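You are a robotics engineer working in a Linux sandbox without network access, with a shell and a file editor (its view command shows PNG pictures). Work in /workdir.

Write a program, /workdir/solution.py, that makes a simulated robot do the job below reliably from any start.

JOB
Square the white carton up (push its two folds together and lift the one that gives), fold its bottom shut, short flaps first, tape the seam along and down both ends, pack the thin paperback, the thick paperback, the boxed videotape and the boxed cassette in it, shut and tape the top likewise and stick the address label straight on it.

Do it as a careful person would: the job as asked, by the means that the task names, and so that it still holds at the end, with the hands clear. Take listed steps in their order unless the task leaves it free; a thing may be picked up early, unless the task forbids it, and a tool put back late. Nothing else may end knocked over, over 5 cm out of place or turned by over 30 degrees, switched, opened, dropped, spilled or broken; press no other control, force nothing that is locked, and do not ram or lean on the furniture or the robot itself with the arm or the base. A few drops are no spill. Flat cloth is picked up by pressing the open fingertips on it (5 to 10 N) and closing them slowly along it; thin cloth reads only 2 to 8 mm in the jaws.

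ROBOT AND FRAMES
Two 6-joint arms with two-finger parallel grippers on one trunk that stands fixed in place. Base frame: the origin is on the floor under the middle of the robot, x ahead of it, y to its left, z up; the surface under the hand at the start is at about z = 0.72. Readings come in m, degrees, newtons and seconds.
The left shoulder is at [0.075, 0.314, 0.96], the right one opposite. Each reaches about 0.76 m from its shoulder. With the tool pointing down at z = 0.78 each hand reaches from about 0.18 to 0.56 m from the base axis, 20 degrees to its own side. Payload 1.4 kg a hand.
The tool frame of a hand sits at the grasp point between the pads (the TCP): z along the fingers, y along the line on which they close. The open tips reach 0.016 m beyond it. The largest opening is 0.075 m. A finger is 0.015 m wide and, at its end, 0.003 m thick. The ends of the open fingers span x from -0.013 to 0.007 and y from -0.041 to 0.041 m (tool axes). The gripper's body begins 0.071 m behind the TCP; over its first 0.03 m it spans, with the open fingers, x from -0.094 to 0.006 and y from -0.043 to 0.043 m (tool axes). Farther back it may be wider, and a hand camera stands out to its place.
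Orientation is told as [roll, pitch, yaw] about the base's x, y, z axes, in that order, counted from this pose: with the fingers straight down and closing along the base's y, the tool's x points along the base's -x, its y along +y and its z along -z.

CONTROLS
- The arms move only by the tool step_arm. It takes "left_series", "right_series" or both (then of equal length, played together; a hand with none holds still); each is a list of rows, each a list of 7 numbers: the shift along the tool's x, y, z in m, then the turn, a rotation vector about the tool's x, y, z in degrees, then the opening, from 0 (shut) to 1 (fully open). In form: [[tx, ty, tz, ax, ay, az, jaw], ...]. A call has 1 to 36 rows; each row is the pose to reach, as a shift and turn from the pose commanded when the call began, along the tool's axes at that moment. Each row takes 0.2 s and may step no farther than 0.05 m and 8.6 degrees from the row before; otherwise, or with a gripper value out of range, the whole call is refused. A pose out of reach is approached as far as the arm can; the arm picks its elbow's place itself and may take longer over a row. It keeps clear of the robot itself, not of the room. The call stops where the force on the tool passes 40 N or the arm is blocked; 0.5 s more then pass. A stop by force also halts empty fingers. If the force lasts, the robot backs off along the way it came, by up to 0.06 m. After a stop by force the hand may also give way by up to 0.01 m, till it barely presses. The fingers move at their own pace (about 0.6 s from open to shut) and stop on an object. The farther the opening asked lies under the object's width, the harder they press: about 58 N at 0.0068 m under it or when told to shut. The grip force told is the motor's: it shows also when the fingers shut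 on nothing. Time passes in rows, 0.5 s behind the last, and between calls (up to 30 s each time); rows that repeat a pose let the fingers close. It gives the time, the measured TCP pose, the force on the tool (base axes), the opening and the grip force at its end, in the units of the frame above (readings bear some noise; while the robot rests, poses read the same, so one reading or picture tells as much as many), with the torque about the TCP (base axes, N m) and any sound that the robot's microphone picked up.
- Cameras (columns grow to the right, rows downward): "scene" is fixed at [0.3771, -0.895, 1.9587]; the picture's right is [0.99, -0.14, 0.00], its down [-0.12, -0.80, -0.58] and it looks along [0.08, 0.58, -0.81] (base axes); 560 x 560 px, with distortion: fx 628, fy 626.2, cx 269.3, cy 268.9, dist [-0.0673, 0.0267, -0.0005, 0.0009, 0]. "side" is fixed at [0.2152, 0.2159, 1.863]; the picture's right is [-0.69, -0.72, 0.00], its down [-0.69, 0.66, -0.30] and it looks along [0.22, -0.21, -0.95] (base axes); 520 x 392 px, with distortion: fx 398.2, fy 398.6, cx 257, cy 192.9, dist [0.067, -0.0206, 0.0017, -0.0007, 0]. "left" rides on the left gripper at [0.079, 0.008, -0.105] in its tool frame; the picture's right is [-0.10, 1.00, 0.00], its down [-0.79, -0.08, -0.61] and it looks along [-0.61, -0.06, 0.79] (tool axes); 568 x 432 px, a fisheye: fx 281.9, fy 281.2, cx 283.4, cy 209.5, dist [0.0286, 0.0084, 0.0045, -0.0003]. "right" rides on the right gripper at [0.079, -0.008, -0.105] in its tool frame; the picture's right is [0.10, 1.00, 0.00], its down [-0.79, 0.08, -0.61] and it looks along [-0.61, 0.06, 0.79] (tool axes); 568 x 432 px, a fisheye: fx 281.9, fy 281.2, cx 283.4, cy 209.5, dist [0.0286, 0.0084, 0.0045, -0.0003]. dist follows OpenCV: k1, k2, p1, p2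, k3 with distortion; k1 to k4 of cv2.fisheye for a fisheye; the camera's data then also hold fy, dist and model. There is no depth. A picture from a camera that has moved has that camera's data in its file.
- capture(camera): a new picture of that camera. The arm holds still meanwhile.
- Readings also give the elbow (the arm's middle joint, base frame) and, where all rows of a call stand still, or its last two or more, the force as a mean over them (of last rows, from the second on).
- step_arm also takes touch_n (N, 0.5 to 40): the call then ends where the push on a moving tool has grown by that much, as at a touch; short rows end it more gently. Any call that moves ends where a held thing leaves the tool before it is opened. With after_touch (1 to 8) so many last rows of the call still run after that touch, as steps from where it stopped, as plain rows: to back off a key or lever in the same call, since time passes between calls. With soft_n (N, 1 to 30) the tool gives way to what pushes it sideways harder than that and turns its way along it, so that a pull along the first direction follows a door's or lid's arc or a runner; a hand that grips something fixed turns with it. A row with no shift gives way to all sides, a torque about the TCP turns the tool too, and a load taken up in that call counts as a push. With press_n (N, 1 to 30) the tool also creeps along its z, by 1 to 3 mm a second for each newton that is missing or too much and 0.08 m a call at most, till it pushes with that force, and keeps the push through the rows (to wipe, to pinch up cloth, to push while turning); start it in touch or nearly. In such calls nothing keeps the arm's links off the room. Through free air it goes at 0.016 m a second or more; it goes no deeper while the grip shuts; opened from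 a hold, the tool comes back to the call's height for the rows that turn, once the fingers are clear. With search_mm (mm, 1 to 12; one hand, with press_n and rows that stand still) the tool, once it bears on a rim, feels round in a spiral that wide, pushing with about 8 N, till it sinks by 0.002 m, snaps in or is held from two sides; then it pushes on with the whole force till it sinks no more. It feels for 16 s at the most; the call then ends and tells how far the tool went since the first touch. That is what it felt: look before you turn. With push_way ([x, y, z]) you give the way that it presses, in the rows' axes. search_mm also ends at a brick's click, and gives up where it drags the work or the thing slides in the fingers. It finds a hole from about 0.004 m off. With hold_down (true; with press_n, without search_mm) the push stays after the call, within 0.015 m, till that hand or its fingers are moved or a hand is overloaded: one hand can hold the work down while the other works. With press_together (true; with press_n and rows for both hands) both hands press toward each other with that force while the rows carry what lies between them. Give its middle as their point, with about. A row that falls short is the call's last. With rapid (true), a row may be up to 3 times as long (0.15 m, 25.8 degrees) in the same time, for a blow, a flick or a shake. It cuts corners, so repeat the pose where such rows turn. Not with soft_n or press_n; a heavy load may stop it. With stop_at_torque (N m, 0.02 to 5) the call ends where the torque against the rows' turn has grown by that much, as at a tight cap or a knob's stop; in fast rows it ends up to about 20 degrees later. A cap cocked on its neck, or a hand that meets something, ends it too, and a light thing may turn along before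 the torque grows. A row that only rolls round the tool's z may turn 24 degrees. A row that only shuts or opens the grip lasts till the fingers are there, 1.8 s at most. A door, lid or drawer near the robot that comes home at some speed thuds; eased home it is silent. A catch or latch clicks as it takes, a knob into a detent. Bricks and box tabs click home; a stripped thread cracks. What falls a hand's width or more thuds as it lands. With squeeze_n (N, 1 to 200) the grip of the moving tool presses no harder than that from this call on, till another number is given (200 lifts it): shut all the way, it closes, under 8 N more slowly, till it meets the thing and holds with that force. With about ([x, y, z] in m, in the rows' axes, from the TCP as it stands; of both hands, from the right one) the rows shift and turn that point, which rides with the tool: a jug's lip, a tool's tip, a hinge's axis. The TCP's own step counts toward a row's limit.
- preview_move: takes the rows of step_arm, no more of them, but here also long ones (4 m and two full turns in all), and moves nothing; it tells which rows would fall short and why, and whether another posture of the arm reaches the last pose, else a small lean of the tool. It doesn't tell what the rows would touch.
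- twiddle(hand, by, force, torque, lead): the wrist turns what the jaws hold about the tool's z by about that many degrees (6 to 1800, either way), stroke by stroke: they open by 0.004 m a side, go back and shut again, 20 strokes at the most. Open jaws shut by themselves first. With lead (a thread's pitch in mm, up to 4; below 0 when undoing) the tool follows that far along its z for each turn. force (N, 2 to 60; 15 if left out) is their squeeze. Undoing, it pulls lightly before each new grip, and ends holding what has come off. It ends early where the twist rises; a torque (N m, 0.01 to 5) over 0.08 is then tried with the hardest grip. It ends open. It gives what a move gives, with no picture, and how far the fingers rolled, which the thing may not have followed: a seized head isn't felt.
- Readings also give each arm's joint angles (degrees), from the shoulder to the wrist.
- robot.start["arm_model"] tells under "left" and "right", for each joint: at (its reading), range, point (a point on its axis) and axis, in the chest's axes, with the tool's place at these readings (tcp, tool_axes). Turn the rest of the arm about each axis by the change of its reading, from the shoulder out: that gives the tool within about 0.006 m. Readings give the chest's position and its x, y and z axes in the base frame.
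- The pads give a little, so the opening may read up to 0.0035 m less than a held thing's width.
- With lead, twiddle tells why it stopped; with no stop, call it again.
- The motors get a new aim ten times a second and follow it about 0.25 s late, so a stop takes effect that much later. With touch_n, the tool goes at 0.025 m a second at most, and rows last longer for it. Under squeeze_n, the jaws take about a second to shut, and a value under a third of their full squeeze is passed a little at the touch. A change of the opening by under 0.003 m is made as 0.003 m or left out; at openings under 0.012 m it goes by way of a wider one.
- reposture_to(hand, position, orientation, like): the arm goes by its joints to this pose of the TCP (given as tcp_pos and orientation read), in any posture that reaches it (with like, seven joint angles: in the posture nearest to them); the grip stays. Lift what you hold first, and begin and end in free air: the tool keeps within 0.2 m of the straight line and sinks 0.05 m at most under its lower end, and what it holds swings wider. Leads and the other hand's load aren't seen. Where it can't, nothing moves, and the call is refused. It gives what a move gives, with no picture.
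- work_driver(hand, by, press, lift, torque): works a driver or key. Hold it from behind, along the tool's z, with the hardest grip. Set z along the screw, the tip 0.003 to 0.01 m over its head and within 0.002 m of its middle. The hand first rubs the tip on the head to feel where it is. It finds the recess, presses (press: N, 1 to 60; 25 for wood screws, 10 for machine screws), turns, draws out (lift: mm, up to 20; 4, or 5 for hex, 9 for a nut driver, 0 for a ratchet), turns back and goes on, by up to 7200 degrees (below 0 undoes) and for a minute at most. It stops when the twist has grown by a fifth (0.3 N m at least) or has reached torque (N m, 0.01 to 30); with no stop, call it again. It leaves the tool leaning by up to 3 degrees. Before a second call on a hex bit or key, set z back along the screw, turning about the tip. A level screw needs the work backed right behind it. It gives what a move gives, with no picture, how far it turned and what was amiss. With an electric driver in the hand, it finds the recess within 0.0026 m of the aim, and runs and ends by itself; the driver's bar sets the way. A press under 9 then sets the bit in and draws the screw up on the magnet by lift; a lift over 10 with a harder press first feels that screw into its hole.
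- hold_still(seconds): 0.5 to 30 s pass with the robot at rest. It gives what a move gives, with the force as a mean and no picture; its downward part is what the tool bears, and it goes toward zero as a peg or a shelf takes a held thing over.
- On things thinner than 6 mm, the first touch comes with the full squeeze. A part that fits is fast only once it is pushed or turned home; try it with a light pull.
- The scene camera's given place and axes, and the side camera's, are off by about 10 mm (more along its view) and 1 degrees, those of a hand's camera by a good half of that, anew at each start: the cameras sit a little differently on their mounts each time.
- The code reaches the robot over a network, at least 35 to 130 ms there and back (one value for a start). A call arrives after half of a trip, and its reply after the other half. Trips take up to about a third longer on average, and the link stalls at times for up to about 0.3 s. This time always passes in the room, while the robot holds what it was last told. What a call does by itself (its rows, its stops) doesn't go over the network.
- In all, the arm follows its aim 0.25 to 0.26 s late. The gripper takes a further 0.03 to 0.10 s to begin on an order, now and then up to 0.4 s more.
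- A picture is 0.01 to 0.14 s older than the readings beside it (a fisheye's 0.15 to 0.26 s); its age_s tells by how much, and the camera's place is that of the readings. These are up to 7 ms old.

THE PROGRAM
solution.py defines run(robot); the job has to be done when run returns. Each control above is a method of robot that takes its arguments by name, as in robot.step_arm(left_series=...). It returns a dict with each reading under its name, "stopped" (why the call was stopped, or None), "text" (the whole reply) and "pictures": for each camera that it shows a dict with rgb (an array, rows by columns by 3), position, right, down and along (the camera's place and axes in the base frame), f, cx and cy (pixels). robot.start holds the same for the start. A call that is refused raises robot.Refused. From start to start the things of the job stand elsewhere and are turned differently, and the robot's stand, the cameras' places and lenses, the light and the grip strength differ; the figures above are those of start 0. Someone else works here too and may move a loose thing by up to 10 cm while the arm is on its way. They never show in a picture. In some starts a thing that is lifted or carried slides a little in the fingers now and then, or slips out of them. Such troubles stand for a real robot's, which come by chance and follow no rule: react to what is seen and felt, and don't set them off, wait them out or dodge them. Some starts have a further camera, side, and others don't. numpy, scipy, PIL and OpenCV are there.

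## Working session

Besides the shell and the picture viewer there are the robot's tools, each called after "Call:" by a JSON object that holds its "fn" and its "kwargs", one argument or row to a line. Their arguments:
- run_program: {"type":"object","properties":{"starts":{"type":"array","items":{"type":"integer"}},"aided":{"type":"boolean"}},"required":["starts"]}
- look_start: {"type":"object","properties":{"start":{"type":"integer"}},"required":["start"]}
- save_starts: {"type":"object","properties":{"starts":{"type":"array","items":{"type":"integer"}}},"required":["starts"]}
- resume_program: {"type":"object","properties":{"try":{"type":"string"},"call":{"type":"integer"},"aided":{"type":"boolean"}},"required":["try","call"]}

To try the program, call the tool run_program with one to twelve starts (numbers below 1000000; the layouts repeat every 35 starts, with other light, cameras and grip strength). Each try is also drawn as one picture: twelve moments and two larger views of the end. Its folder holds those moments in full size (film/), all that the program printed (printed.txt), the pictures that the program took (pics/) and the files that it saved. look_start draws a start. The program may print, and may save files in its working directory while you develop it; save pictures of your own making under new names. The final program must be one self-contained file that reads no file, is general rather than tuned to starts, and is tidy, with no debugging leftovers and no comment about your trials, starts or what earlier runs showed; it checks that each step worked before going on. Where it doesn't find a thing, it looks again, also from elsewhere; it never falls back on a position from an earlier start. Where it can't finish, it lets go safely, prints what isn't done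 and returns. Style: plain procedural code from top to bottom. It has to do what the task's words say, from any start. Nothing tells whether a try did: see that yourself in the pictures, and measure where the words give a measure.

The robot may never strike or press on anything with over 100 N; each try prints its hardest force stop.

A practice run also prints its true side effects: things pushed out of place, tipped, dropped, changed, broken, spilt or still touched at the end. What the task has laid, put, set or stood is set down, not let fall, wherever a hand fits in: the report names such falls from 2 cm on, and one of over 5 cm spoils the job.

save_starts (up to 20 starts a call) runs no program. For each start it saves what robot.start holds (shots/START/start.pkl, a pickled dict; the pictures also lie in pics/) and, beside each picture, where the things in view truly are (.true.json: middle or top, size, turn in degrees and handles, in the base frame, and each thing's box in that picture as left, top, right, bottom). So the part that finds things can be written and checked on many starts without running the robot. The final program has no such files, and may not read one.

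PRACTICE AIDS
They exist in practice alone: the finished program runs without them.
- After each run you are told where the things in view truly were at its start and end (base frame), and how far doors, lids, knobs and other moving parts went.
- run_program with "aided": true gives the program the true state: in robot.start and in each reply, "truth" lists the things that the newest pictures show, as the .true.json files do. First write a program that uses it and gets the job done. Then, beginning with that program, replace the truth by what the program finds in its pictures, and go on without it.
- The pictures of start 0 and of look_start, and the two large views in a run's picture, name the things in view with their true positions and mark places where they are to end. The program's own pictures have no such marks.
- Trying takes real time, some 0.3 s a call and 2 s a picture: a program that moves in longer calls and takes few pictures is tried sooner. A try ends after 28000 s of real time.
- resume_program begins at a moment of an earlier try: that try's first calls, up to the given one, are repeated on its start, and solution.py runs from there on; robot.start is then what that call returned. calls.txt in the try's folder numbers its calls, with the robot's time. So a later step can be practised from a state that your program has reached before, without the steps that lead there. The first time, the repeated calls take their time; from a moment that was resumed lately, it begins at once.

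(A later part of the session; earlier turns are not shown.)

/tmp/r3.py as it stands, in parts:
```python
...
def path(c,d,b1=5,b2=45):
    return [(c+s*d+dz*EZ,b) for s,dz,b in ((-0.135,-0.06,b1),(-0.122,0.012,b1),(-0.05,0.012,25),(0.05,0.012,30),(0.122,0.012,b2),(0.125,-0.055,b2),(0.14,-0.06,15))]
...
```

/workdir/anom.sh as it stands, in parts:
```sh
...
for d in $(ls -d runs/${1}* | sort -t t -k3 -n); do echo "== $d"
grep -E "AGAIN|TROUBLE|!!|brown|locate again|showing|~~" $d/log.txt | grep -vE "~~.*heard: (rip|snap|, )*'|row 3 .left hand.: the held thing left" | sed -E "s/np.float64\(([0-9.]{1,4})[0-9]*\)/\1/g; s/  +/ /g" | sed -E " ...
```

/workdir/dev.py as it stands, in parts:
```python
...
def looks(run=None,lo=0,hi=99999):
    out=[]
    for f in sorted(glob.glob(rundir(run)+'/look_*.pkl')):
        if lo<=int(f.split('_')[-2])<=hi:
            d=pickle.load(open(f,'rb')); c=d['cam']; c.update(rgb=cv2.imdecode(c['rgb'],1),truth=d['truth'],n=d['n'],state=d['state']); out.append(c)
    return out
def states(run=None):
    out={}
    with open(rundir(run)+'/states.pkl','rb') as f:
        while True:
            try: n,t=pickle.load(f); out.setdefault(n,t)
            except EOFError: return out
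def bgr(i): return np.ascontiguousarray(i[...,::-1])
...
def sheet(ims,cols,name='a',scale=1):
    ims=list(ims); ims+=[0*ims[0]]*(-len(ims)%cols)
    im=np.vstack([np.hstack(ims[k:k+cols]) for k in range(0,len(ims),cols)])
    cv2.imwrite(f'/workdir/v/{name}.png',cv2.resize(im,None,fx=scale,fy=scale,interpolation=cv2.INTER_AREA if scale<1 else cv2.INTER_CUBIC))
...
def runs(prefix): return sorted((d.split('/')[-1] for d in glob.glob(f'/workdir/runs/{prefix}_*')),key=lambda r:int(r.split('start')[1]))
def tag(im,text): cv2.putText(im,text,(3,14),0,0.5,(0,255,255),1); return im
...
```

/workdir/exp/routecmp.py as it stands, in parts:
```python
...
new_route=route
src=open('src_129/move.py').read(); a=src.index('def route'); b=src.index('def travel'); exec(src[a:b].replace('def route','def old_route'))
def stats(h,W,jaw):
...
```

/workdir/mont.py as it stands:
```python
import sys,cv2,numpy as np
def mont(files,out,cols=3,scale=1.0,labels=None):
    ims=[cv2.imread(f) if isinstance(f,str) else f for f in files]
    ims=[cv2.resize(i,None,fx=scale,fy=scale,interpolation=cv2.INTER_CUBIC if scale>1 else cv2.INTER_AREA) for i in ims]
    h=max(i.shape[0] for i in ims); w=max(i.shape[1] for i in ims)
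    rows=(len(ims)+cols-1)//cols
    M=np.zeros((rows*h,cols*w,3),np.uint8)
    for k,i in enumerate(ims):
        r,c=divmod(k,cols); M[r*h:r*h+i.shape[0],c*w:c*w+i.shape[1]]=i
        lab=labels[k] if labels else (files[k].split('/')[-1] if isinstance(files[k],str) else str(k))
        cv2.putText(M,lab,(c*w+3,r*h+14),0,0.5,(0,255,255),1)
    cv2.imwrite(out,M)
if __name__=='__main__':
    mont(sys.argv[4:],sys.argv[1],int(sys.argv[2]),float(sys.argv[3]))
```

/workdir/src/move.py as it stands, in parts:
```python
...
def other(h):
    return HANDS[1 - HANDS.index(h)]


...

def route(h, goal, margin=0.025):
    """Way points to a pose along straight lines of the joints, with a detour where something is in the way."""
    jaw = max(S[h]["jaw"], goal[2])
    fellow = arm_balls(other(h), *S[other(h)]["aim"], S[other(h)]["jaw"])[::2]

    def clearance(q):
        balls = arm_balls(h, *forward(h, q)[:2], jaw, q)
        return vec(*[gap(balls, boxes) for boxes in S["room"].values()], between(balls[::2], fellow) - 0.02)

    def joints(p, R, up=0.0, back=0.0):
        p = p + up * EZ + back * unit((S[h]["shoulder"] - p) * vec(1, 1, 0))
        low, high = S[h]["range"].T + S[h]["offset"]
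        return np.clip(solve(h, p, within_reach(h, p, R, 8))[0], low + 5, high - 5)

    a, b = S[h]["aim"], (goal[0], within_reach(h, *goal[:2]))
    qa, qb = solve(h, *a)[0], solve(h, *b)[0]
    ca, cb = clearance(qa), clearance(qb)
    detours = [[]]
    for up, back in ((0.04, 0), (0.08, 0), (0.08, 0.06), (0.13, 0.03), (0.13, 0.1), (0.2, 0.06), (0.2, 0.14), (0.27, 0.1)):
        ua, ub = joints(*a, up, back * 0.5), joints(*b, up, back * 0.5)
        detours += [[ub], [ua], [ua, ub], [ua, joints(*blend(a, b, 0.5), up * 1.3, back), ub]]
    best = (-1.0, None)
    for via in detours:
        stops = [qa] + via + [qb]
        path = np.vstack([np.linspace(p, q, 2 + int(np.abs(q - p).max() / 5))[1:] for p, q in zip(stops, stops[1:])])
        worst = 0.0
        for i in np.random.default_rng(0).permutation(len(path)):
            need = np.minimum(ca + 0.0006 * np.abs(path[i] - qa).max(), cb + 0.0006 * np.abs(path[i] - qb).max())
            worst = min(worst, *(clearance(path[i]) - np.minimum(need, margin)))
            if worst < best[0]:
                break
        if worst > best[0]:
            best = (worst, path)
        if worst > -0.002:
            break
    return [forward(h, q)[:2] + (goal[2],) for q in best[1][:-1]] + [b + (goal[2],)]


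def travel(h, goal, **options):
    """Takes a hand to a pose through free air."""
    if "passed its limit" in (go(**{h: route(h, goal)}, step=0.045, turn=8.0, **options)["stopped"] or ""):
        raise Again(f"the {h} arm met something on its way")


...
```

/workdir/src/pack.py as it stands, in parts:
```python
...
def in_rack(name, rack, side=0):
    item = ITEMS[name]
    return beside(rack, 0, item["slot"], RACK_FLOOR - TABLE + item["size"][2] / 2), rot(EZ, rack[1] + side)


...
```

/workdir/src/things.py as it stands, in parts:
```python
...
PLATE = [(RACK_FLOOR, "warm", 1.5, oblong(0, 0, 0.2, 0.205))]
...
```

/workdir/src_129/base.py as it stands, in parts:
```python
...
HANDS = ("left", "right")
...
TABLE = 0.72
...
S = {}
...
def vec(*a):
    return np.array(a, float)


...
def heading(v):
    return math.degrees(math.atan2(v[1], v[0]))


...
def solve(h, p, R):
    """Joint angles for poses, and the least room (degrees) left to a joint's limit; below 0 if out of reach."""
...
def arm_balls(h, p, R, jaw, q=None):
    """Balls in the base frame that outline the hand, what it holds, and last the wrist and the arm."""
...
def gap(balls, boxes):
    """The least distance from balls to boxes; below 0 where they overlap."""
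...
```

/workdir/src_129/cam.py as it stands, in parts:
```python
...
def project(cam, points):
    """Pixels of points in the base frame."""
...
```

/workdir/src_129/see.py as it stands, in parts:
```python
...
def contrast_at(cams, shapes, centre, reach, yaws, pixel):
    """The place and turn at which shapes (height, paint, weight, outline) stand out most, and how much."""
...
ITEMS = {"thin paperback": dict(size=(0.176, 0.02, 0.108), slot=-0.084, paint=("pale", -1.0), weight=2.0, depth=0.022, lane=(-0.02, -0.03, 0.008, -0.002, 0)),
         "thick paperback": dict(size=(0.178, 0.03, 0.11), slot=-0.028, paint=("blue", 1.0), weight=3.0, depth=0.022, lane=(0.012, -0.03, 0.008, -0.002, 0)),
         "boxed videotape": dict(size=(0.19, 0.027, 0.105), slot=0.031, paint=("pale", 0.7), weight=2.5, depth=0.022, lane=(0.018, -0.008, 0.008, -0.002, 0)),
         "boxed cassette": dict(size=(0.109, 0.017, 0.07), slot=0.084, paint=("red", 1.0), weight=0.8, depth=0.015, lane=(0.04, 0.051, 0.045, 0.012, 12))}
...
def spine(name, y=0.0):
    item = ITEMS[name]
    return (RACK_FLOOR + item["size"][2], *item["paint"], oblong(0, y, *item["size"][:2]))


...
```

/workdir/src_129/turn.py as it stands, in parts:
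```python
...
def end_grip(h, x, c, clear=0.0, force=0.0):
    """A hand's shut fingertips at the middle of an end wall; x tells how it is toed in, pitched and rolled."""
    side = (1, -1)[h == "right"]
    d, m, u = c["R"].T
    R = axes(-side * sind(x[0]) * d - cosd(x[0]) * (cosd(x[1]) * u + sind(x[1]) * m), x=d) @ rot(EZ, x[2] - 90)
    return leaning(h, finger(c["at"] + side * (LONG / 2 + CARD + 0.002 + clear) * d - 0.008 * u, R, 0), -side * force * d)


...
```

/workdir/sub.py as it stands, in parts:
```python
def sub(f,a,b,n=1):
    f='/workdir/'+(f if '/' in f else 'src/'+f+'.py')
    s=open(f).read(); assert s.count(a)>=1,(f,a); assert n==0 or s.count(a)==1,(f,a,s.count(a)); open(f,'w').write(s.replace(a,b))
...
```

```bash
cd /workdir; cat > /tmp/a.py <<'E'
exec(open('dev.py').read())
new_route=route
src=open('src_129/move.py').read(); a=src.index('def route'); b=src.index('def travel'); exec(src[a:b].replace('def route','def old_route'))
r='133_start179'
st=states(r)
S.clear(); S.update(st[329]); c=S['carton']
print(c['at'],heading(c['R'][:,0]),S['left']['aim'][0],S['left']['jaw'])
goal=end_grip('left',[27.923,83.099,-8.597],c,0.025)
for f in (old_route,new_route):
    W=f('left',goal); print(len(W))
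    for w in W:
        b=arm_balls('left',*w[:2],0.0)
        g={k[:8]:round(1000*gap(b,v)) for k,v in S['room'].items() if gap(b,v)<0.04}
        print(w[0].round(3),solve('left',*w[:2])[0].round(),g)
print('after',st[330]['left']['p'],st[330]['left']['q'].round(), st[330]['last']['text'][:700])
for n,t in st[329]['truth'].items():
    if 'carton' not in n: print(n,t['centre'],t.get('yaw'))
print(S['rack'])
E
python3 /tmp/a.py
```

```text
[ 0.4279 -0.0491  0.8546] 134.8696743827283 [0.3 0.2 1. ] 1.0
28
[0.301 0.2   1.013] [ 19. -19. 115.  56.  80. -18.] {}
[0.301 0.2   1.027] [ 19. -18. 112.  59.  80. -18.] {}
[0.3  0.2  1.04] [ 19. -18. 108.  61.  80. -18.] {}
[0.305 0.196 1.029] [ 21. -16. 109.  60.  84. -13.] {}
[0.309 0.191 1.018] [ 24. -14. 110.  58.  88.  -8.] {}
[0.313 0.185 1.008] [ 26. -12. 111.  56.  92.  -3.] {}
[0.316 0.18  0.997] [ 29. -10. 111.  55.  97.   2.] {}
[0.32  0.173 0.987] [ 31.  -8. 112.  53. 101.   7.] {}
[0.323 0.167 0.977] [ 34.  -6. 113.  51. 105.  12.] {}
[0.325 0.16  0.968] [ 36.  -4. 114.  49. 110.  17.] {}
[0.327 0.153 0.959] [ 39.  -2. 114.  48. 114.  22.] {}
[0.329 0.146 0.95 ] [ 41.  -1. 115.  46. 118.  27.] {}
[0.331 0.138 0.941] [ 44.   1. 116.  44. 123.  32.] {}
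[0.332 0.131 0.933] [ 46.   3. 117.  42. 127.  37.] {}
[0.333 0.123 0.926] [ 49.   5. 117.  41. 131.  42.] {}
[0.333 0.115 0.919] [ 51.   7. 118.  39. 135.  47.] {}
[0.333 0.107 0.913] [ 54.   9. 119.  37. 140.  52.] {'trunk': 34}
[0.332 0.099 0.907] [ 56.  11. 120.  35. 144.  57.] {'trunk': 19}
[0.331 0.09  0.902] [ 58.  13. 120.  34. 148.  62.] {'trunk': 7, 'carton': 38}
[0.329 0.082 0.898] [ 61.  15. 121.  32. 153.  67.] {'trunk': 0, 'carton': 32}
[0.327 0.073 0.895] [ 63.  17. 122.  30. 157.  72.] {'trunk': 0, 'carton': 28}
[0.323 0.064 0.892] [ 66.  18. 123.  29. 161.  77.] {'trunk': 0, 'carton': 25}
[0.319 0.055 0.891] [ 68.  20. 124.  27. 166.  82.] {'trunk': 0, 'carton': 26}
[0.313 0.046 0.89 ] [ 71.  22. 124.  25. 170.  87.] {'trunk': -1, 'carton': 25}
[0.314 0.045 0.879] [ 71.  24. 126.  21. 171.  87.] {'trunk': 1, 'carton': 24}
[0.314 0.045 0.869] [ 71.  26. 127.  16. 171.  87.] {'trunk': 3, 'carton': 23}
[0.314 0.045 0.859] [ 71.  28. 129.  12. 172.  88.] {'trunk': 4, 'carton': 23}
[0.314 0.046 0.85 ] [ 71.  29. 130.   7. 173.  88.] {'trunk': 5, 'carton': 24}
33
[0.306 0.199 1.027] [ 19. -20. 114.  55.  79. -18.] {}
[0.31  0.198 1.053] [ 18. -20. 109.  58.  79. -19.] {}
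[0.312 0.198 1.08 ] [ 18. -20. 104.  60.  78. -19.] {}
[0.312 0.199 1.107] [ 17. -21.  99.  62.  77. -19.] {}
[0.31  0.201 1.133] [ 17. -21.  94.  65.  77. -19.] {}
[0.305 0.203 1.158] [ 16. -22.  90.  67.  76. -19.] {}
[0.299 0.206 1.183] [ 16. -22.  85.  70.  76. -19.] {}
[0.29  0.209 1.206] [ 15. -23.  80.  72.  75. -19.] {}
[0.28  0.212 1.229] [ 15. -23.  75.  74.  75. -19.] {}
[0.268 0.215 1.25 ] [ 14. -24.  70.  77.  74. -20.] {}
[0.254 0.219 1.27 ] [ 14. -24.  66.  79.  74. -20.] {}
[0.277 0.212 1.255] [ 16. -22.  69.  76.  78. -15.] {}
[0.299 0.203 1.237] [ 19. -20.  71.  73.  83. -10.] {}
[0.318 0.193 1.219] [ 21. -17.  74.  69.  87.  -5.] {}
[0.336 0.181 1.199] [ 24. -15.  77.  66.  92.  -0.] {}
[0.351 0.169 1.178] [ 27. -12.  80.  63.  96.   5.] {}
[0.364 0.155 1.156] [ 29. -10.  83.  60. 101.  10.] {}
[0.374 0.142 1.133] [ 32.  -7.  86.  56. 105.  14.] {}
[0.382 0.128 1.11 ] [ 35.  -5.  89.  53. 110.  19.] {}
[0.388 0.115 1.086] [ 37.  -2.  92.  50. 114.  24.] {}
[0.391 0.102 1.062] [ 40.  -0.  95.  46. 119.  29.] {}
[0.393 0.09  1.038] [ 43.   2.  98.  43. 123.  34.] {}
[0.392 0.079 1.015] [ 45.   5. 101.  40. 128.  39.] {}
[0.389 0.069 0.992] [ 48.   7. 104.  36. 132.  44.] {}
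[0.385 0.061 0.97 ] [ 50.  10. 107.  33. 137.  49.] {'carton': 35}
[0.379 0.054 0.949] [ 53.  12. 110.  30. 141.  54.] {'carton': 15}
[0.372 0.049 0.93 ] [ 56.  15. 113.  27. 146.  58.] {'carton': -1}
[0.364 0.045 0.912] [ 58.  17. 116.  23. 150.  63.] {'trunk': 39, 'carton': -1}
[0.355 0.042 0.896] [ 61.  20. 118.  20. 155.  68.] {'trunk': 30, 'carton': -2}
[0.346 0.041 0.881] [ 64.  22. 121.  17. 159.  73.] {'trunk': 24, 'carton': -5}
[0.335 0.042 0.869] [ 66.  24. 124.  13. 164.  78.] {'trunk': 18, 'carton': 4}
[0.325 0.043 0.858] [ 69.  27. 127.  10. 168.  83.] {'trunk': 11, 'carton': 15}
[0.314 0.046 0.85 ] [ 71.  29. 130.   7. 173.  88.] {'trunk': 5, 'carton': 24}
after [0.3424 0.0347 0.9079] [ 68.  24. 127.   1. 179.  84.] time: 508.9
left_tcp_pos: [0.3439, 0.0324, 0.9102]
left_orientation: [-87.9, -67.8, 109.2]
left_wrist_force: [-0.6, 2.7, 10.1]
left_wrist_torque: [-0.64, 0.98, -0.74]
left_width: 0.0
left_grasp_force: 39.4
left_joint angles: [68.4, 23.9, 0.0, 126.2, 2.0, 179.1, 84.4]
left_elbow: [0.107, 0.182, 1.201]
right_tcp_pos: [0.2986, -0.1986, 1.0]
right_orientation: [0.5, -29.8, 40.5]
right_wrist_force: [0.5, 0.2, -0.1]
right_wrist_torque: [-0.03, 0.01, 0.05]
right_width: 0.0747
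right_grasp_force: 0.1
right_joint angles: [19.1, -19.4, 0.0, 118.1, 53.5, 79.1, -18.7]
right_elbow: [-0.0041, -0.3221, 1.209]
left joints allow a turn about the tool's z of: [0.0, 0.0]
chest position: [-0.0002, 0.0, 0.96]
che
thin paperback [0.474, 0.432, 0.782] -22.0
thick paperback [0.526, 0.411, 0.783] -22.0
boxed videotape [0.581, 0.388, 0.78] -22.0
boxed cassette [0.63, 0.368, 0.763] -22.0
address label [0.398, -0.471, 0.803] -92.0
blue tape gun [0.317, -0.329, 0.757] 45.0
label feeder [0.424, -0.472, 0.765] -92.0
taping board [0.466, -0.405, 0.724] -92.0
order rack [0.552, 0.4, 0.735] -22.0
(array([0.547, 0.401, 0.72 ]), -112.5)
```

```bash
cd /workdir; cp src/move.py /tmp/move_v2.py; cat > /tmp/e.py <<'E'
exec(open('sub.py').read())
sub('move','''    jaw = max(S[h]["jaw"], goal[2])
    fellow =''','''    widest = max(S[h]["jaw"], goal[2])
    fellow =''')
sub('move','''    def clearance(q):
''','''    def clearance(q, jaw):
''')
sub('move','''    ca, cb = clearance(qa), clearance(qb)''','''    ca, cb = clearance(qa, widest), clearance(qb, goal[2])''')
sub('move','''*(clearance(path[i]) - np.minimum(need, margin)))''','''*(clearance(path[i], widest if i < 4 else goal[2]) - np.minimum(need, margin)))''')
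E
python3 /tmp/e.py; cat > exp/routecmp.py <<'E'
exec(open('dev.py').read())
import time
V={}
for name,f in (('old','src_129/move.py'),('v2','/tmp/move_v2.py'),('v3','src/move.py')):
    src=open(f).read(); a=src.index('def route'); b=src.index('def travel'); exec(src[a:b]); V[name]=route
def stats(h,W,jaw):
    G=np.array([[gap(arm_balls(h,*w[:2],jaw),v) for v in S['room'].values()] for w in [S[h]['aim']]+W])
    low=G.min(0); ends=np.minimum(np.minimum(G[0],G[-1]),0.012)
    P=np.array([S[h]['aim'][0]]+[w[0] for w in W])
    return round(float(np.linalg.norm(np.diff(P,axis=0),axis=1).sum()),2),{k[:6]:(round(1000*l),round(1000*e)) for k,l,e in zip(S['room'],low,ends) if l<e-0.004}
N=0; bad={k:0 for k in V}
for r in sys.argv[1:]:
    st=states(r); ns=sorted(st)
    for n in ns:
        if n+1 not in st: continue
        for h in HANDS:
            a,b=st[n][h],st[n+1][h]
            if 'aim' not in a or np.linalg.norm(a['aim'][0]-b['aim'][0])<0.13 or np.linalg.norm(st[n][other(h)]['aim'][0]-st[n+1][other(h)]['aim'][0])>0.01: continue
            if h=='right' and a['load'] and a['aim'][0][2]<1.2 and abs(a['aim'][0][1])<0.2 and abs(b['aim'][0][1])<0.2: continue
            S.clear(); S.update(st[n]); goal=b['aim']+(b['jaw'],); N+=1
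            R={k:stats(h,f(h,goal),goal[2]) for k,f in V.items()}
            for k in V: bad[k]+=bool(R[k][1])
            if any(v[1] for v in R.values()): print(r[-3:],n,h[0],len(S.get('done',[])),*[f"{k} {v}" for k,v in R.items()])
print(N,bad)
E
(python3 exp/routecmp.py 133_start179 133_start171 133_start200 133_start204 > /tmp/o1 &  python3 exp/routecmp.py 129_start165 133_start174 133_start173 133_start178 133_start172 > /tmp/o2; wait); cat /tmp/o1 /tmp/o2 | cut -c1-200
```

```text
463 {'old': 0, 'v2': 0, 'v3': 0}
165 191 r 5 old (0.33, {'carton': (-1, 12)}) v2 (0.57, {}) v3 (0.57, {})
165 205 r 5 old (0.39, {'carton': (-1, 12)}) v2 (0.58, {}) v3 (0.63, {})
172 759 r 18 old (0.22, {'label': (6, 12)}) v2 (0.23, {}) v3 (0.23, {})
432 {'old': 3, 'v2': 0, 'v3': 0}
```

```bash
cd /workdir; python3 /tmp/a.py | awk '/^[0-9]+$/{k++} k==2' | cut -c1-110 | head -34; grep -E "rack|drag|above|down|gripped|along|mark" runs/133_start179/log.txt | sed -n '/stand the carton on its/,/pack the boxed cass/p' | cut -c1-150
```

```text
26
[0.296 0.202 1.021] [ 19. -19. 114.  58.  80. -18.] {}
[0.29  0.205 1.041] [ 19. -20. 109.  63.  79. -19.] {}
[0.282 0.208 1.061] [ 19. -20. 105.  68.  79. -19.] {}
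[0.272 0.212 1.08 ] [ 18. -21. 101.  72.  79. -19.] {}
[0.283 0.206 1.067] [ 21. -19. 102.  69.  84. -14.] {}
[0.294 0.2   1.054] [ 23. -16. 103.  66.  88.  -9.] {}
[0.303 0.194 1.041] [ 26. -14. 105.  63.  92.  -4.] {}
[0.312 0.186 1.028] [ 28. -12. 106.  61.  96.   1.] {}
[0.319 0.178 1.014] [ 30. -10. 107.  58. 101.   5.] {}
[0.326 0.17  1.001] [ 33.  -7. 109.  55. 105.  10.] {}
[0.332 0.161 0.987] [ 35.  -5. 110.  52. 109.  15.] {}
[0.337 0.152 0.974] [ 38.  -3. 111.  49. 113.  20.] {}
[0.341 0.143 0.961] [ 40.  -0. 113.  46. 118.  25.] {}
[0.344 0.134 0.948] [ 43.   2. 114.  43. 122.  30.] {}
[0.346 0.125 0.936] [ 45.   4. 115.  40. 126.  34.] {}
[0.347 0.116 0.924] [ 47.   6. 117.  37. 130.  39.] {}
[0.347 0.107 0.913] [ 50.   9. 118.  34. 135.  44.] {}
[0.347 0.099 0.902] [ 52.  11. 119.  31. 139.  49.] {'trunk': 31, 'carton': 35}
[0.346 0.091 0.892] [ 55.  13. 121.  28. 143.  54.] {'trunk': 17, 'carton': 28}
[0.344 0.083 0.883] [ 57.  16. 122.  25. 147.  59.] {'trunk': 12, 'carton': 21}
[0.341 0.076 0.875] [ 59.  18. 124.  22. 152.  64.] {'trunk': 11, 'carton': 16}
[0.337 0.069 0.868] [ 62.  20. 125.  19. 156.  68.] {'trunk': 11, 'carton': 14}
[0.332 0.063 0.862] [ 64.  22. 126.  16. 160.  73.] {'trunk': 10, 'carton': 15}
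[0.327 0.057 0.857] [ 67.  25. 128.  13. 164.  78.] {'trunk': 9, 'carton': 19}
[0.321 0.051 0.853] [ 69.  27. 129.  10. 169.  83.] {'trunk': 7, 'carton': 24}
[0.314 0.046 0.85 ] [ 71.  29. 130.   7. 173.  88.] {'trunk': 5, 'carton': 24}
after [0.3424 0.0347 0.9079] [ 68.  24. 127.   1. 179.  84.] time: 508.9
left_tcp_pos: [0.3439, 0.0324, 0.9102]
left_orientation: [-87.9, -67.8, 109.2]
left_wrist_force: [-0.6, 2.7, 10.1]
left_wrist_torque: [-0.64, 0.98, -0.74]
left_width: 0.0
left_grasp_force: 39.4
#### mark stand the carton on its bottom call 386 t 619.9
   find rack [0.599 0.404] -113.2 0.24
   find rack [0.595 0.409] -117.2 0.15
   find rack [0.589 0.407] -117.2 0.24
   above [-16.  -2. 112.]
   down [-5. -6. 69.] [ 1.5 -0.4  1.5]
   find rack [0.59  0.407] -117.2 0.23
   find rack [0.589 0.407] -116.8 0.21
   find rack [0.585 0.404] -113.2 0.17
   find rack [0.545 0.396] -113.5 0.69
   find rack [0.547 0.402] -112.8 0.65
   along thin paperback [-16. -25.   0.] 0.3444
   above [ 5. -6. 43.]
   down [ 2. -2.  3.] [-0.4 -0.3  3.3]
   gripped thin paperback 0.0195 [-1.  1. -1.] [-1. -1. -1.]
#### mark over call 465 t 693.2
#### mark pack the thin paperback call 477 t 711.4
   above [ 1. -2. 46.]
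   down [0. 1. 8.] [0.3 0.2 2.5]
   gripped thick paperback 0.0298 [-1.  2.  0.] [0. 0. 0.]
#### mark over call 501 t 738.2
#### mark pack the thick paperback call 513 t 757.1
   find rack [0.544 0.4  ] -112.5 0.43
   above [ 3. -2. 45.]
   down [-1.  2.  7.] [ 1.5 -0.1  1.3]
   gripped boxed videotape 0.0267 [-0.  3. -0.] [ 1. -0.  0.]
   drag [ 3.  1. -1.] [ 0.  0. -1.] [-1.4  0.7 -0. ] -0.8033 0.0267
   drag [-1.  7.  1.] [ 1.  0. -1.] [-0.1  0.1  0. ] -1.5522 0.0267
   drag [-2.  6. -1.] [1. 0. 0.] [ 0.9 -0.5 -0. ] -1.3881 0.0267
   drag [-3.  5. -1.] [1. 0. 1.] [ 1.7 -0.9 -0. ] -0.9194 0.0267
   drag [-2. -2. -5.] [-0.  0.  1.] [ 1.3 -0.7 -0. ] -0.3451 0.0267
   find rack [0.543 0.403] -118.5 0.5
   along boxed videotape [12. -4.  0.] 0.3253
   above [ 1.  1. 46.]
   down [ 1. -1.  7.] [-0.4 -0.6  2.8]
   gripped boxed videotape 0.0267 [ 0. -0. -0.] [ 0. -0.  0.]
#### mark over call 557 t 809.2
#### mark pack the boxed videotape call 569 t 828.3
   above [ 1.  0. 47.]
   down [-2.  1.  9.] [-1.4 -0.9  2.3]
   gripped boxed cassette 0.0164 [ 1. -0. -2.] [0. 0. 0.]
#### mark over call 604 t 884.2
#### mark pack the boxed cassette call 616 t 901.5
```

```bash
cd /workdir; rm -f v/a.png; cat > /tmp/a.py <<'E'
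exec(open('dev.py').read())
r='133_start179'
A=looks(r,386,450); L=[c for c in A if c['name']=='left']
ims=[]
true=(vec(0.547,0.402,TABLE),-112.8)
for c in L:
    S.clear(); S.update(c['state'])
    cams=[c]+[d for d in A if c['n']<d['n']<=c['n']+2 and d['name'] in S['fixed']]
    shapes=PLATE+[spine(name, ITEMS[name]["slot"]) for name in ITEMS]
    print(c['n'],S['left']['p'].round(3),S['left']['q'].round(),[d['name'] for d in cams],'true',[round(contrast_at(cc,shapes,true[0],0.008,true[1]+vec(-3,0,3),0.004)[2],2) for cc in (cams,cams[:1],cams[1:] or cams)],'best',[(np.round(x[0][:2],3),x[1],round(x[2],2)) for x in [contrast_at(cams,shapes,true[0],0.12,true[1]+np.arange(-45,46,3),0.004)]])
    im=bgr(c['rgb']).copy()
    for name in ITEMS:
        at,R=in_rack(name,true); size=np.array(ITEMS[name]['size'])
        P=np.array([at+R@(size/2*vec(x,y,1)) for x,y in ((1,1),(-1,1),(-1,-1),(1,-1),(1,1))])
        P=np.vstack([np.linspace(a,b,10) for a,b in zip(P,P[1:])])
        cv2.polylines(im,[np.int32(project(c,P)*16)],False,(0,0,255),1,shift=4)
    ims.append(tag(im,str(c['n'])))
sheet(ims[:9],3,scale=0.8)
E
python3 /tmp/a.py
```

```text
388 [0.51  0.383 1.011] [-7. 41. 42. 79. 99.  2.] ['left', 'scene', 'side'] true [0.15, 0.12, 0.8] best [(array([0.595, 0.406]), -112.8, 0.61)]
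392 [0.547 0.383 1.007] [-7. 47. 33. 78. 99.  2.] ['left', 'scene', 'side'] true [0.29, 0.21, 0.78] best [(array([0.595, 0.406]), -115.8, 0.58)]
399 [0.316 0.189 1.035] [ 25. -10. 103.  64.  88. -16.] ['left'] true [0.35, 0.35, 0.35] best [(array([0.607, 0.382]), -112.8, 0.48)]
404 [0.546 0.484 0.963] [-14.  41.  57.  56. 122.  40.] ['left'] true [0.08, 0.08, 0.08] best [(array([0.591, 0.43 ]), -103.8, 0.35)]
406 [0.545 0.389 1.007] [ -7.  46.  36.  75. 100.   2.] ['left', 'scene', 'side'] true [0.22, 0.13, 0.79] best [(array([0.591, 0.406]), -115.8, 0.63)]
412 [0.537 0.481 0.959] [-14.  40.  61.  55. 122.  40.] ['left'] true [0.11, 0.11, 0.11] best [(array([0.587, 0.418]), -112.8, 0.43)]
417 [0.541 0.386 1.002] [ -7.  44.  41.  73. 100.   2.] ['left', 'scene', 'side'] true [0.24, 0.18, 0.82] best [(array([0.591, 0.406]), -115.8, 0.64)]
423 [0.544 0.477 0.957] [-13.  41.  58.  56. 122.  40.] ['left'] true [0.1, 0.1, 0.1] best [(array([0.587, 0.418]), -112.8, 0.42)]
425 [0.542 0.386 1.006] [ -7.  43.  41.  73. 100.   2.] ['left', 'scene', 'side'] true [0.2, 0.13, 0.81] best [(array([0.591, 0.406]), -115.8, 0.65)]
431 [0.531 0.484 0.959] [-14.  38.  63.  54. 122.  40.] ['left'] true [0.1, 0.1, 0.1] best [(array([0.587, 0.418]), -112.8, 0.41)]
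433 [0.537 0.388 1.005] [ -7.  42.  43.  73. 100.   2.] ['left', 'scene', 'side'] true [0.12, 0.1, 0.82] best [(array([0.587, 0.406]), -115.8, 0.65)]
439 [0.528 0.473 0.957] [-12.  38.  63.  56. 124.  45.] ['left'] true [0.08, 0.08, 0.08] best [(array([0.583, 0.426]), -106.8, 0.44)]
441 [0.533 0.398 0.982] [ -8.  54.  25.  86. 102.   9.] ['left', 'scene', 'side'] true [1.1, 1.08, 0.8] best [(array([0.543, 0.394]), -112.8, 1.1)]
445 [0.493 0.378 0.954] [-10.  45.  48.  80.  91.   1.] ['left', 'scene', 'side'] true [1.53, 1.42, 0.86] best [(array([0.547, 0.402]), -112.8, 1.53)]
```

View /workdir/v/a.png

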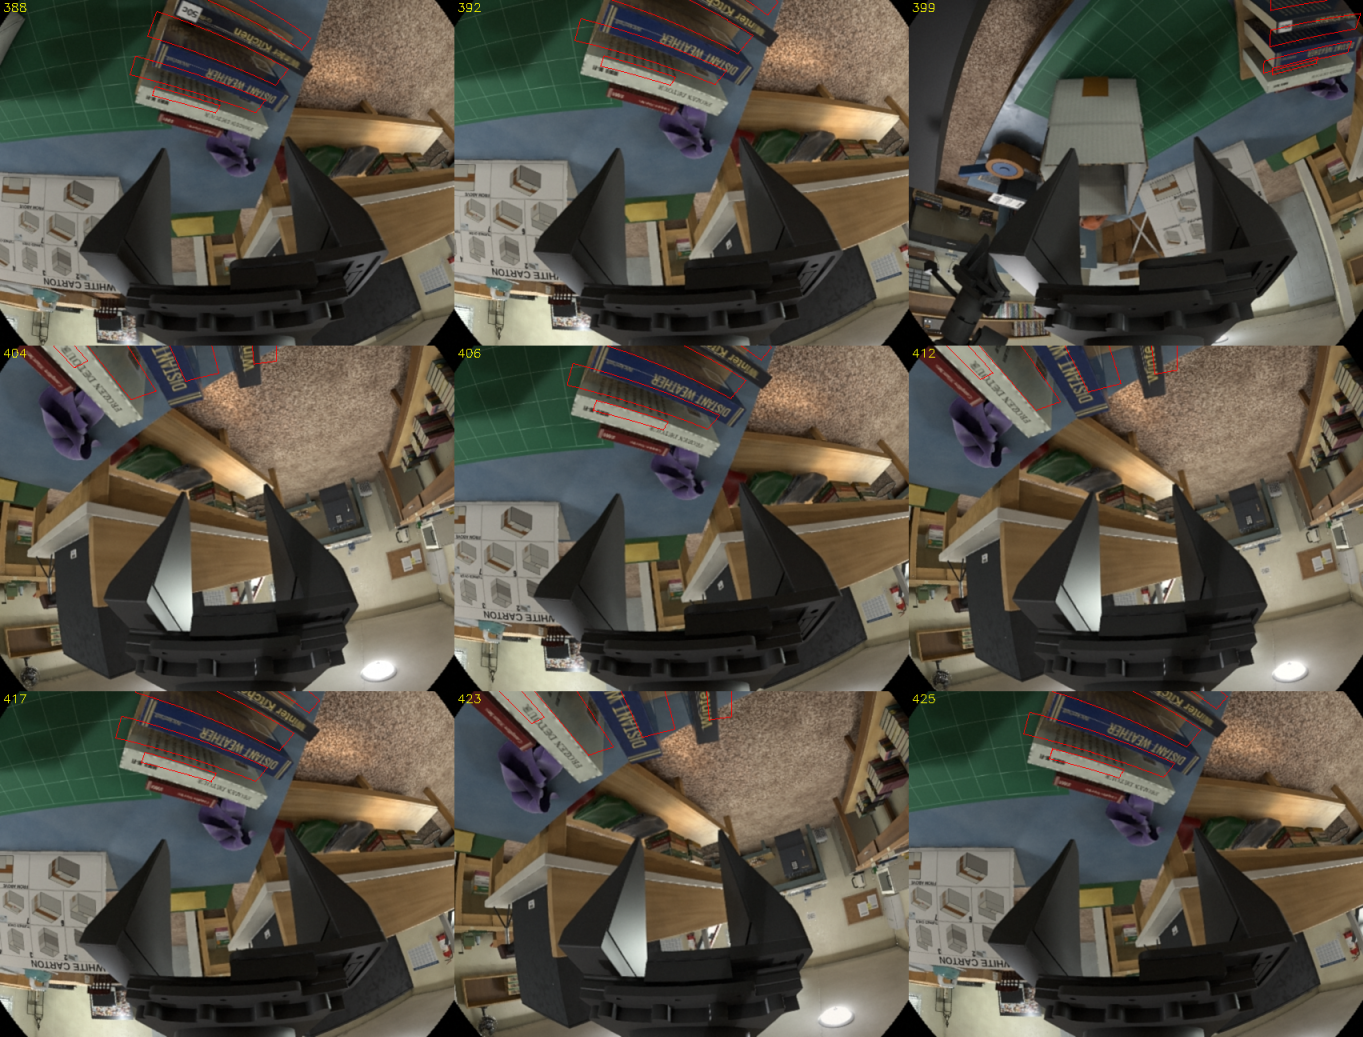

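```bash
cd /workdir; cat > /tmp/a.py <<'E'
exec(open('dev.py').read())
st=states('133_start179')
for n in (329,330,331,332,333,334,335,336,340,345,350,386,399,438,439,440,441):
    if n in st: m=st[n]['left']; print(n,m['read'].round(1),'lag',m['lag'].round(1),m['unsure'],(st[n]['last']['stopped'] or '')[:170])
for r in runs('133')+runs('129'):
    st=states(r); out={h:[] for h in HANDS}
    for n,s in st.items():
        for h in HANDS:
            side=(1,-1)[h=='right']
            if 'aim' in s[h] and np.linalg.norm(s[h]['aim'][0]-vec(0.3,side*0.2,1.0))<0.001: out[h].append((np.abs(s[h]['lag']).max(),n))
    print(r,*[(round(max(v)[0],1),max(v)[1],round(np.median([x[0] for x in v]),1)) for v in out.values()])
E
python3 /tmp/a.py | sed 's/np.float64//g'
```

```text
329 [ 19.3 -19.3 117.8  53.7  80.1 -17.7] lag [-0.3  0.1 -0.3 -0.5 -0.5 -0.6] False 
330 [ 68.4  23.9 126.2   2.  179.1  84.4] lag [0. 0. 0. 0. 0. 0.] False stopped in row 33 (left hand): the force on the tool passed its limit at 47 N (the readings are from after the stop); the commanded pose is now the measured one
331 [ 67.2  26.6 112.9  33.2 176.4  91.4] lag [ 0.5 -0.7  2.8 -2.2 -1.9  3.3] False 
332 [ 71.5  37.6  90.6  85.1 173.3 106.4] lag [ 0.9 -1.7  2.6 -1.8 -0.4  4. ] False 
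333 [ 71.6  37.3  91.3  84.9 173.2 103.9] lag [ 0.8 -1.4  1.9 -1.6 -0.3  6.5] False 
334 [ 71.6  37.3  91.3  84.8 173.2 103.7] lag [ 0.8 -1.4  1.9 -1.5 -0.3  6.7] False 
335 [ 23.6 -11.9 105.5  64.5  87.  -15.7] lag [ -4.6  -7.3  12.  -11.3  -7.4  -2.6] False 
336 [ 23.6 -11.9 105.6  63.8  87.  -15.7] lag [ -4.6  -7.3  11.9 -10.6  -7.4  -2.6] False 
340 [ 23.6 -11.9 105.6  63.8  87.  -15.7] lag [ -4.6  -7.3  11.9 -10.6  -7.4  -2.6] False 
345 [ 53.2  12.3 124.5  15.7 118.7  87. ] lag [  0.4  -1.3   4.6 -15.1  -0.6   2.4] False 
350 [ 23.5 -12.3 106.3  62.4  86.8 -15.9] lag [-4.5 -6.9 11.2 -9.2 -7.2 -2.4] False 
386 [ 23.8 -12.2 105.6  62.7  86.  -16.6] lag [-4.8 -7.  11.9 -9.5 -6.4 -1.7] False 
399 [ 23.3 -12.3 106.4  63.2  86.7 -15.9] lag [ -4.3  -6.9  11.1 -10.   -7.1  -2.4] False 
438 [-13.   37.6  66.3  55.8 122.9  45.4] lag [ -1.7  -0.8   9.4 -10.4  -7.2   1.6] False 
439 [-13.   37.6  66.3  55.8 122.9  45.4] lag [ -1.7  -0.8   9.4 -10.4  -7.2   1.6] False 
440 [ -8.3  53.7  24.3  86.3 102.4   9.4] lag [0. 0. 0. 0. 0. 0.] True out of reach
441 [ -8.3  53.7  24.3  86.3 102.4   9.4] lag [0. 0. 0. 0. 0. 0.] True out of reach
133_start170 ((1.8), 578, (0.8)) ((1.6), 195, (0.6))
133_start171 ((1.9), 205, (0.6)) ((1.7), 241, (0.7))
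133_start172 ((17.2), 618, (0.5)) ((1.7), 306, (0.6))
133_start173 ((3.1), 359, (0.6)) ((1.5), 89, (0.5))
133_start174 ((1.7), 336, (0.6)) ((1.7), 63, (0.6))
133_start175 ((1.6), 323, (0.6)) ((1.7), 700, (0.6))
133_start176 ((1.9), 109, (0.7)) ((1.5), 195, (0.5))
133_start177 ((1.7), 461, (0.7)) ((1.7), 306, (0.8))
133_start178 ((3.4), 358, (0.7)) ((1.4), 320, (0.4))
133_start179 ((12.0), 335, (0.6)) ((1.9), 808, (0.6))
133_start200 ((20.1), 298, (0.7)) ((1.9), 159, (0.6))
133_start204 ((1.9), 239, (0.8)) ((1.9), 624, (0.4))
129_start134 ((1.6), 258, (0.6)) ((1.6), 377, (0.7))
129_start136 ((1.9), 737, (0.7)) ((1.8), 709, (0.4))
129_start145 ((2.4), 647, (0.6)) ((1.8), 785, (0.6))
129_start148 ((1.8), 341, (0.6)) ((1.7), 874, (0.7))
129_start150 ((1.7), 563, (0.6)) ((1.8), 116, (0.6))
129_start154 ((1.7), 639, (0.5)) ((2.1), 260, (0.5))
129_start155 ((1.8), 609, (0.6)) ((1.5), 263, (0.5))
129_start165 ((1.8), 100, (0.5)) ((2.4), 243, (0.8))
129_start166 ((1.8), 595, (0.6)) ((1.5), 748, (0.6))
129_start167 ((1.6), 538, (0.5)) ((1.7), 370, (0.5))
```

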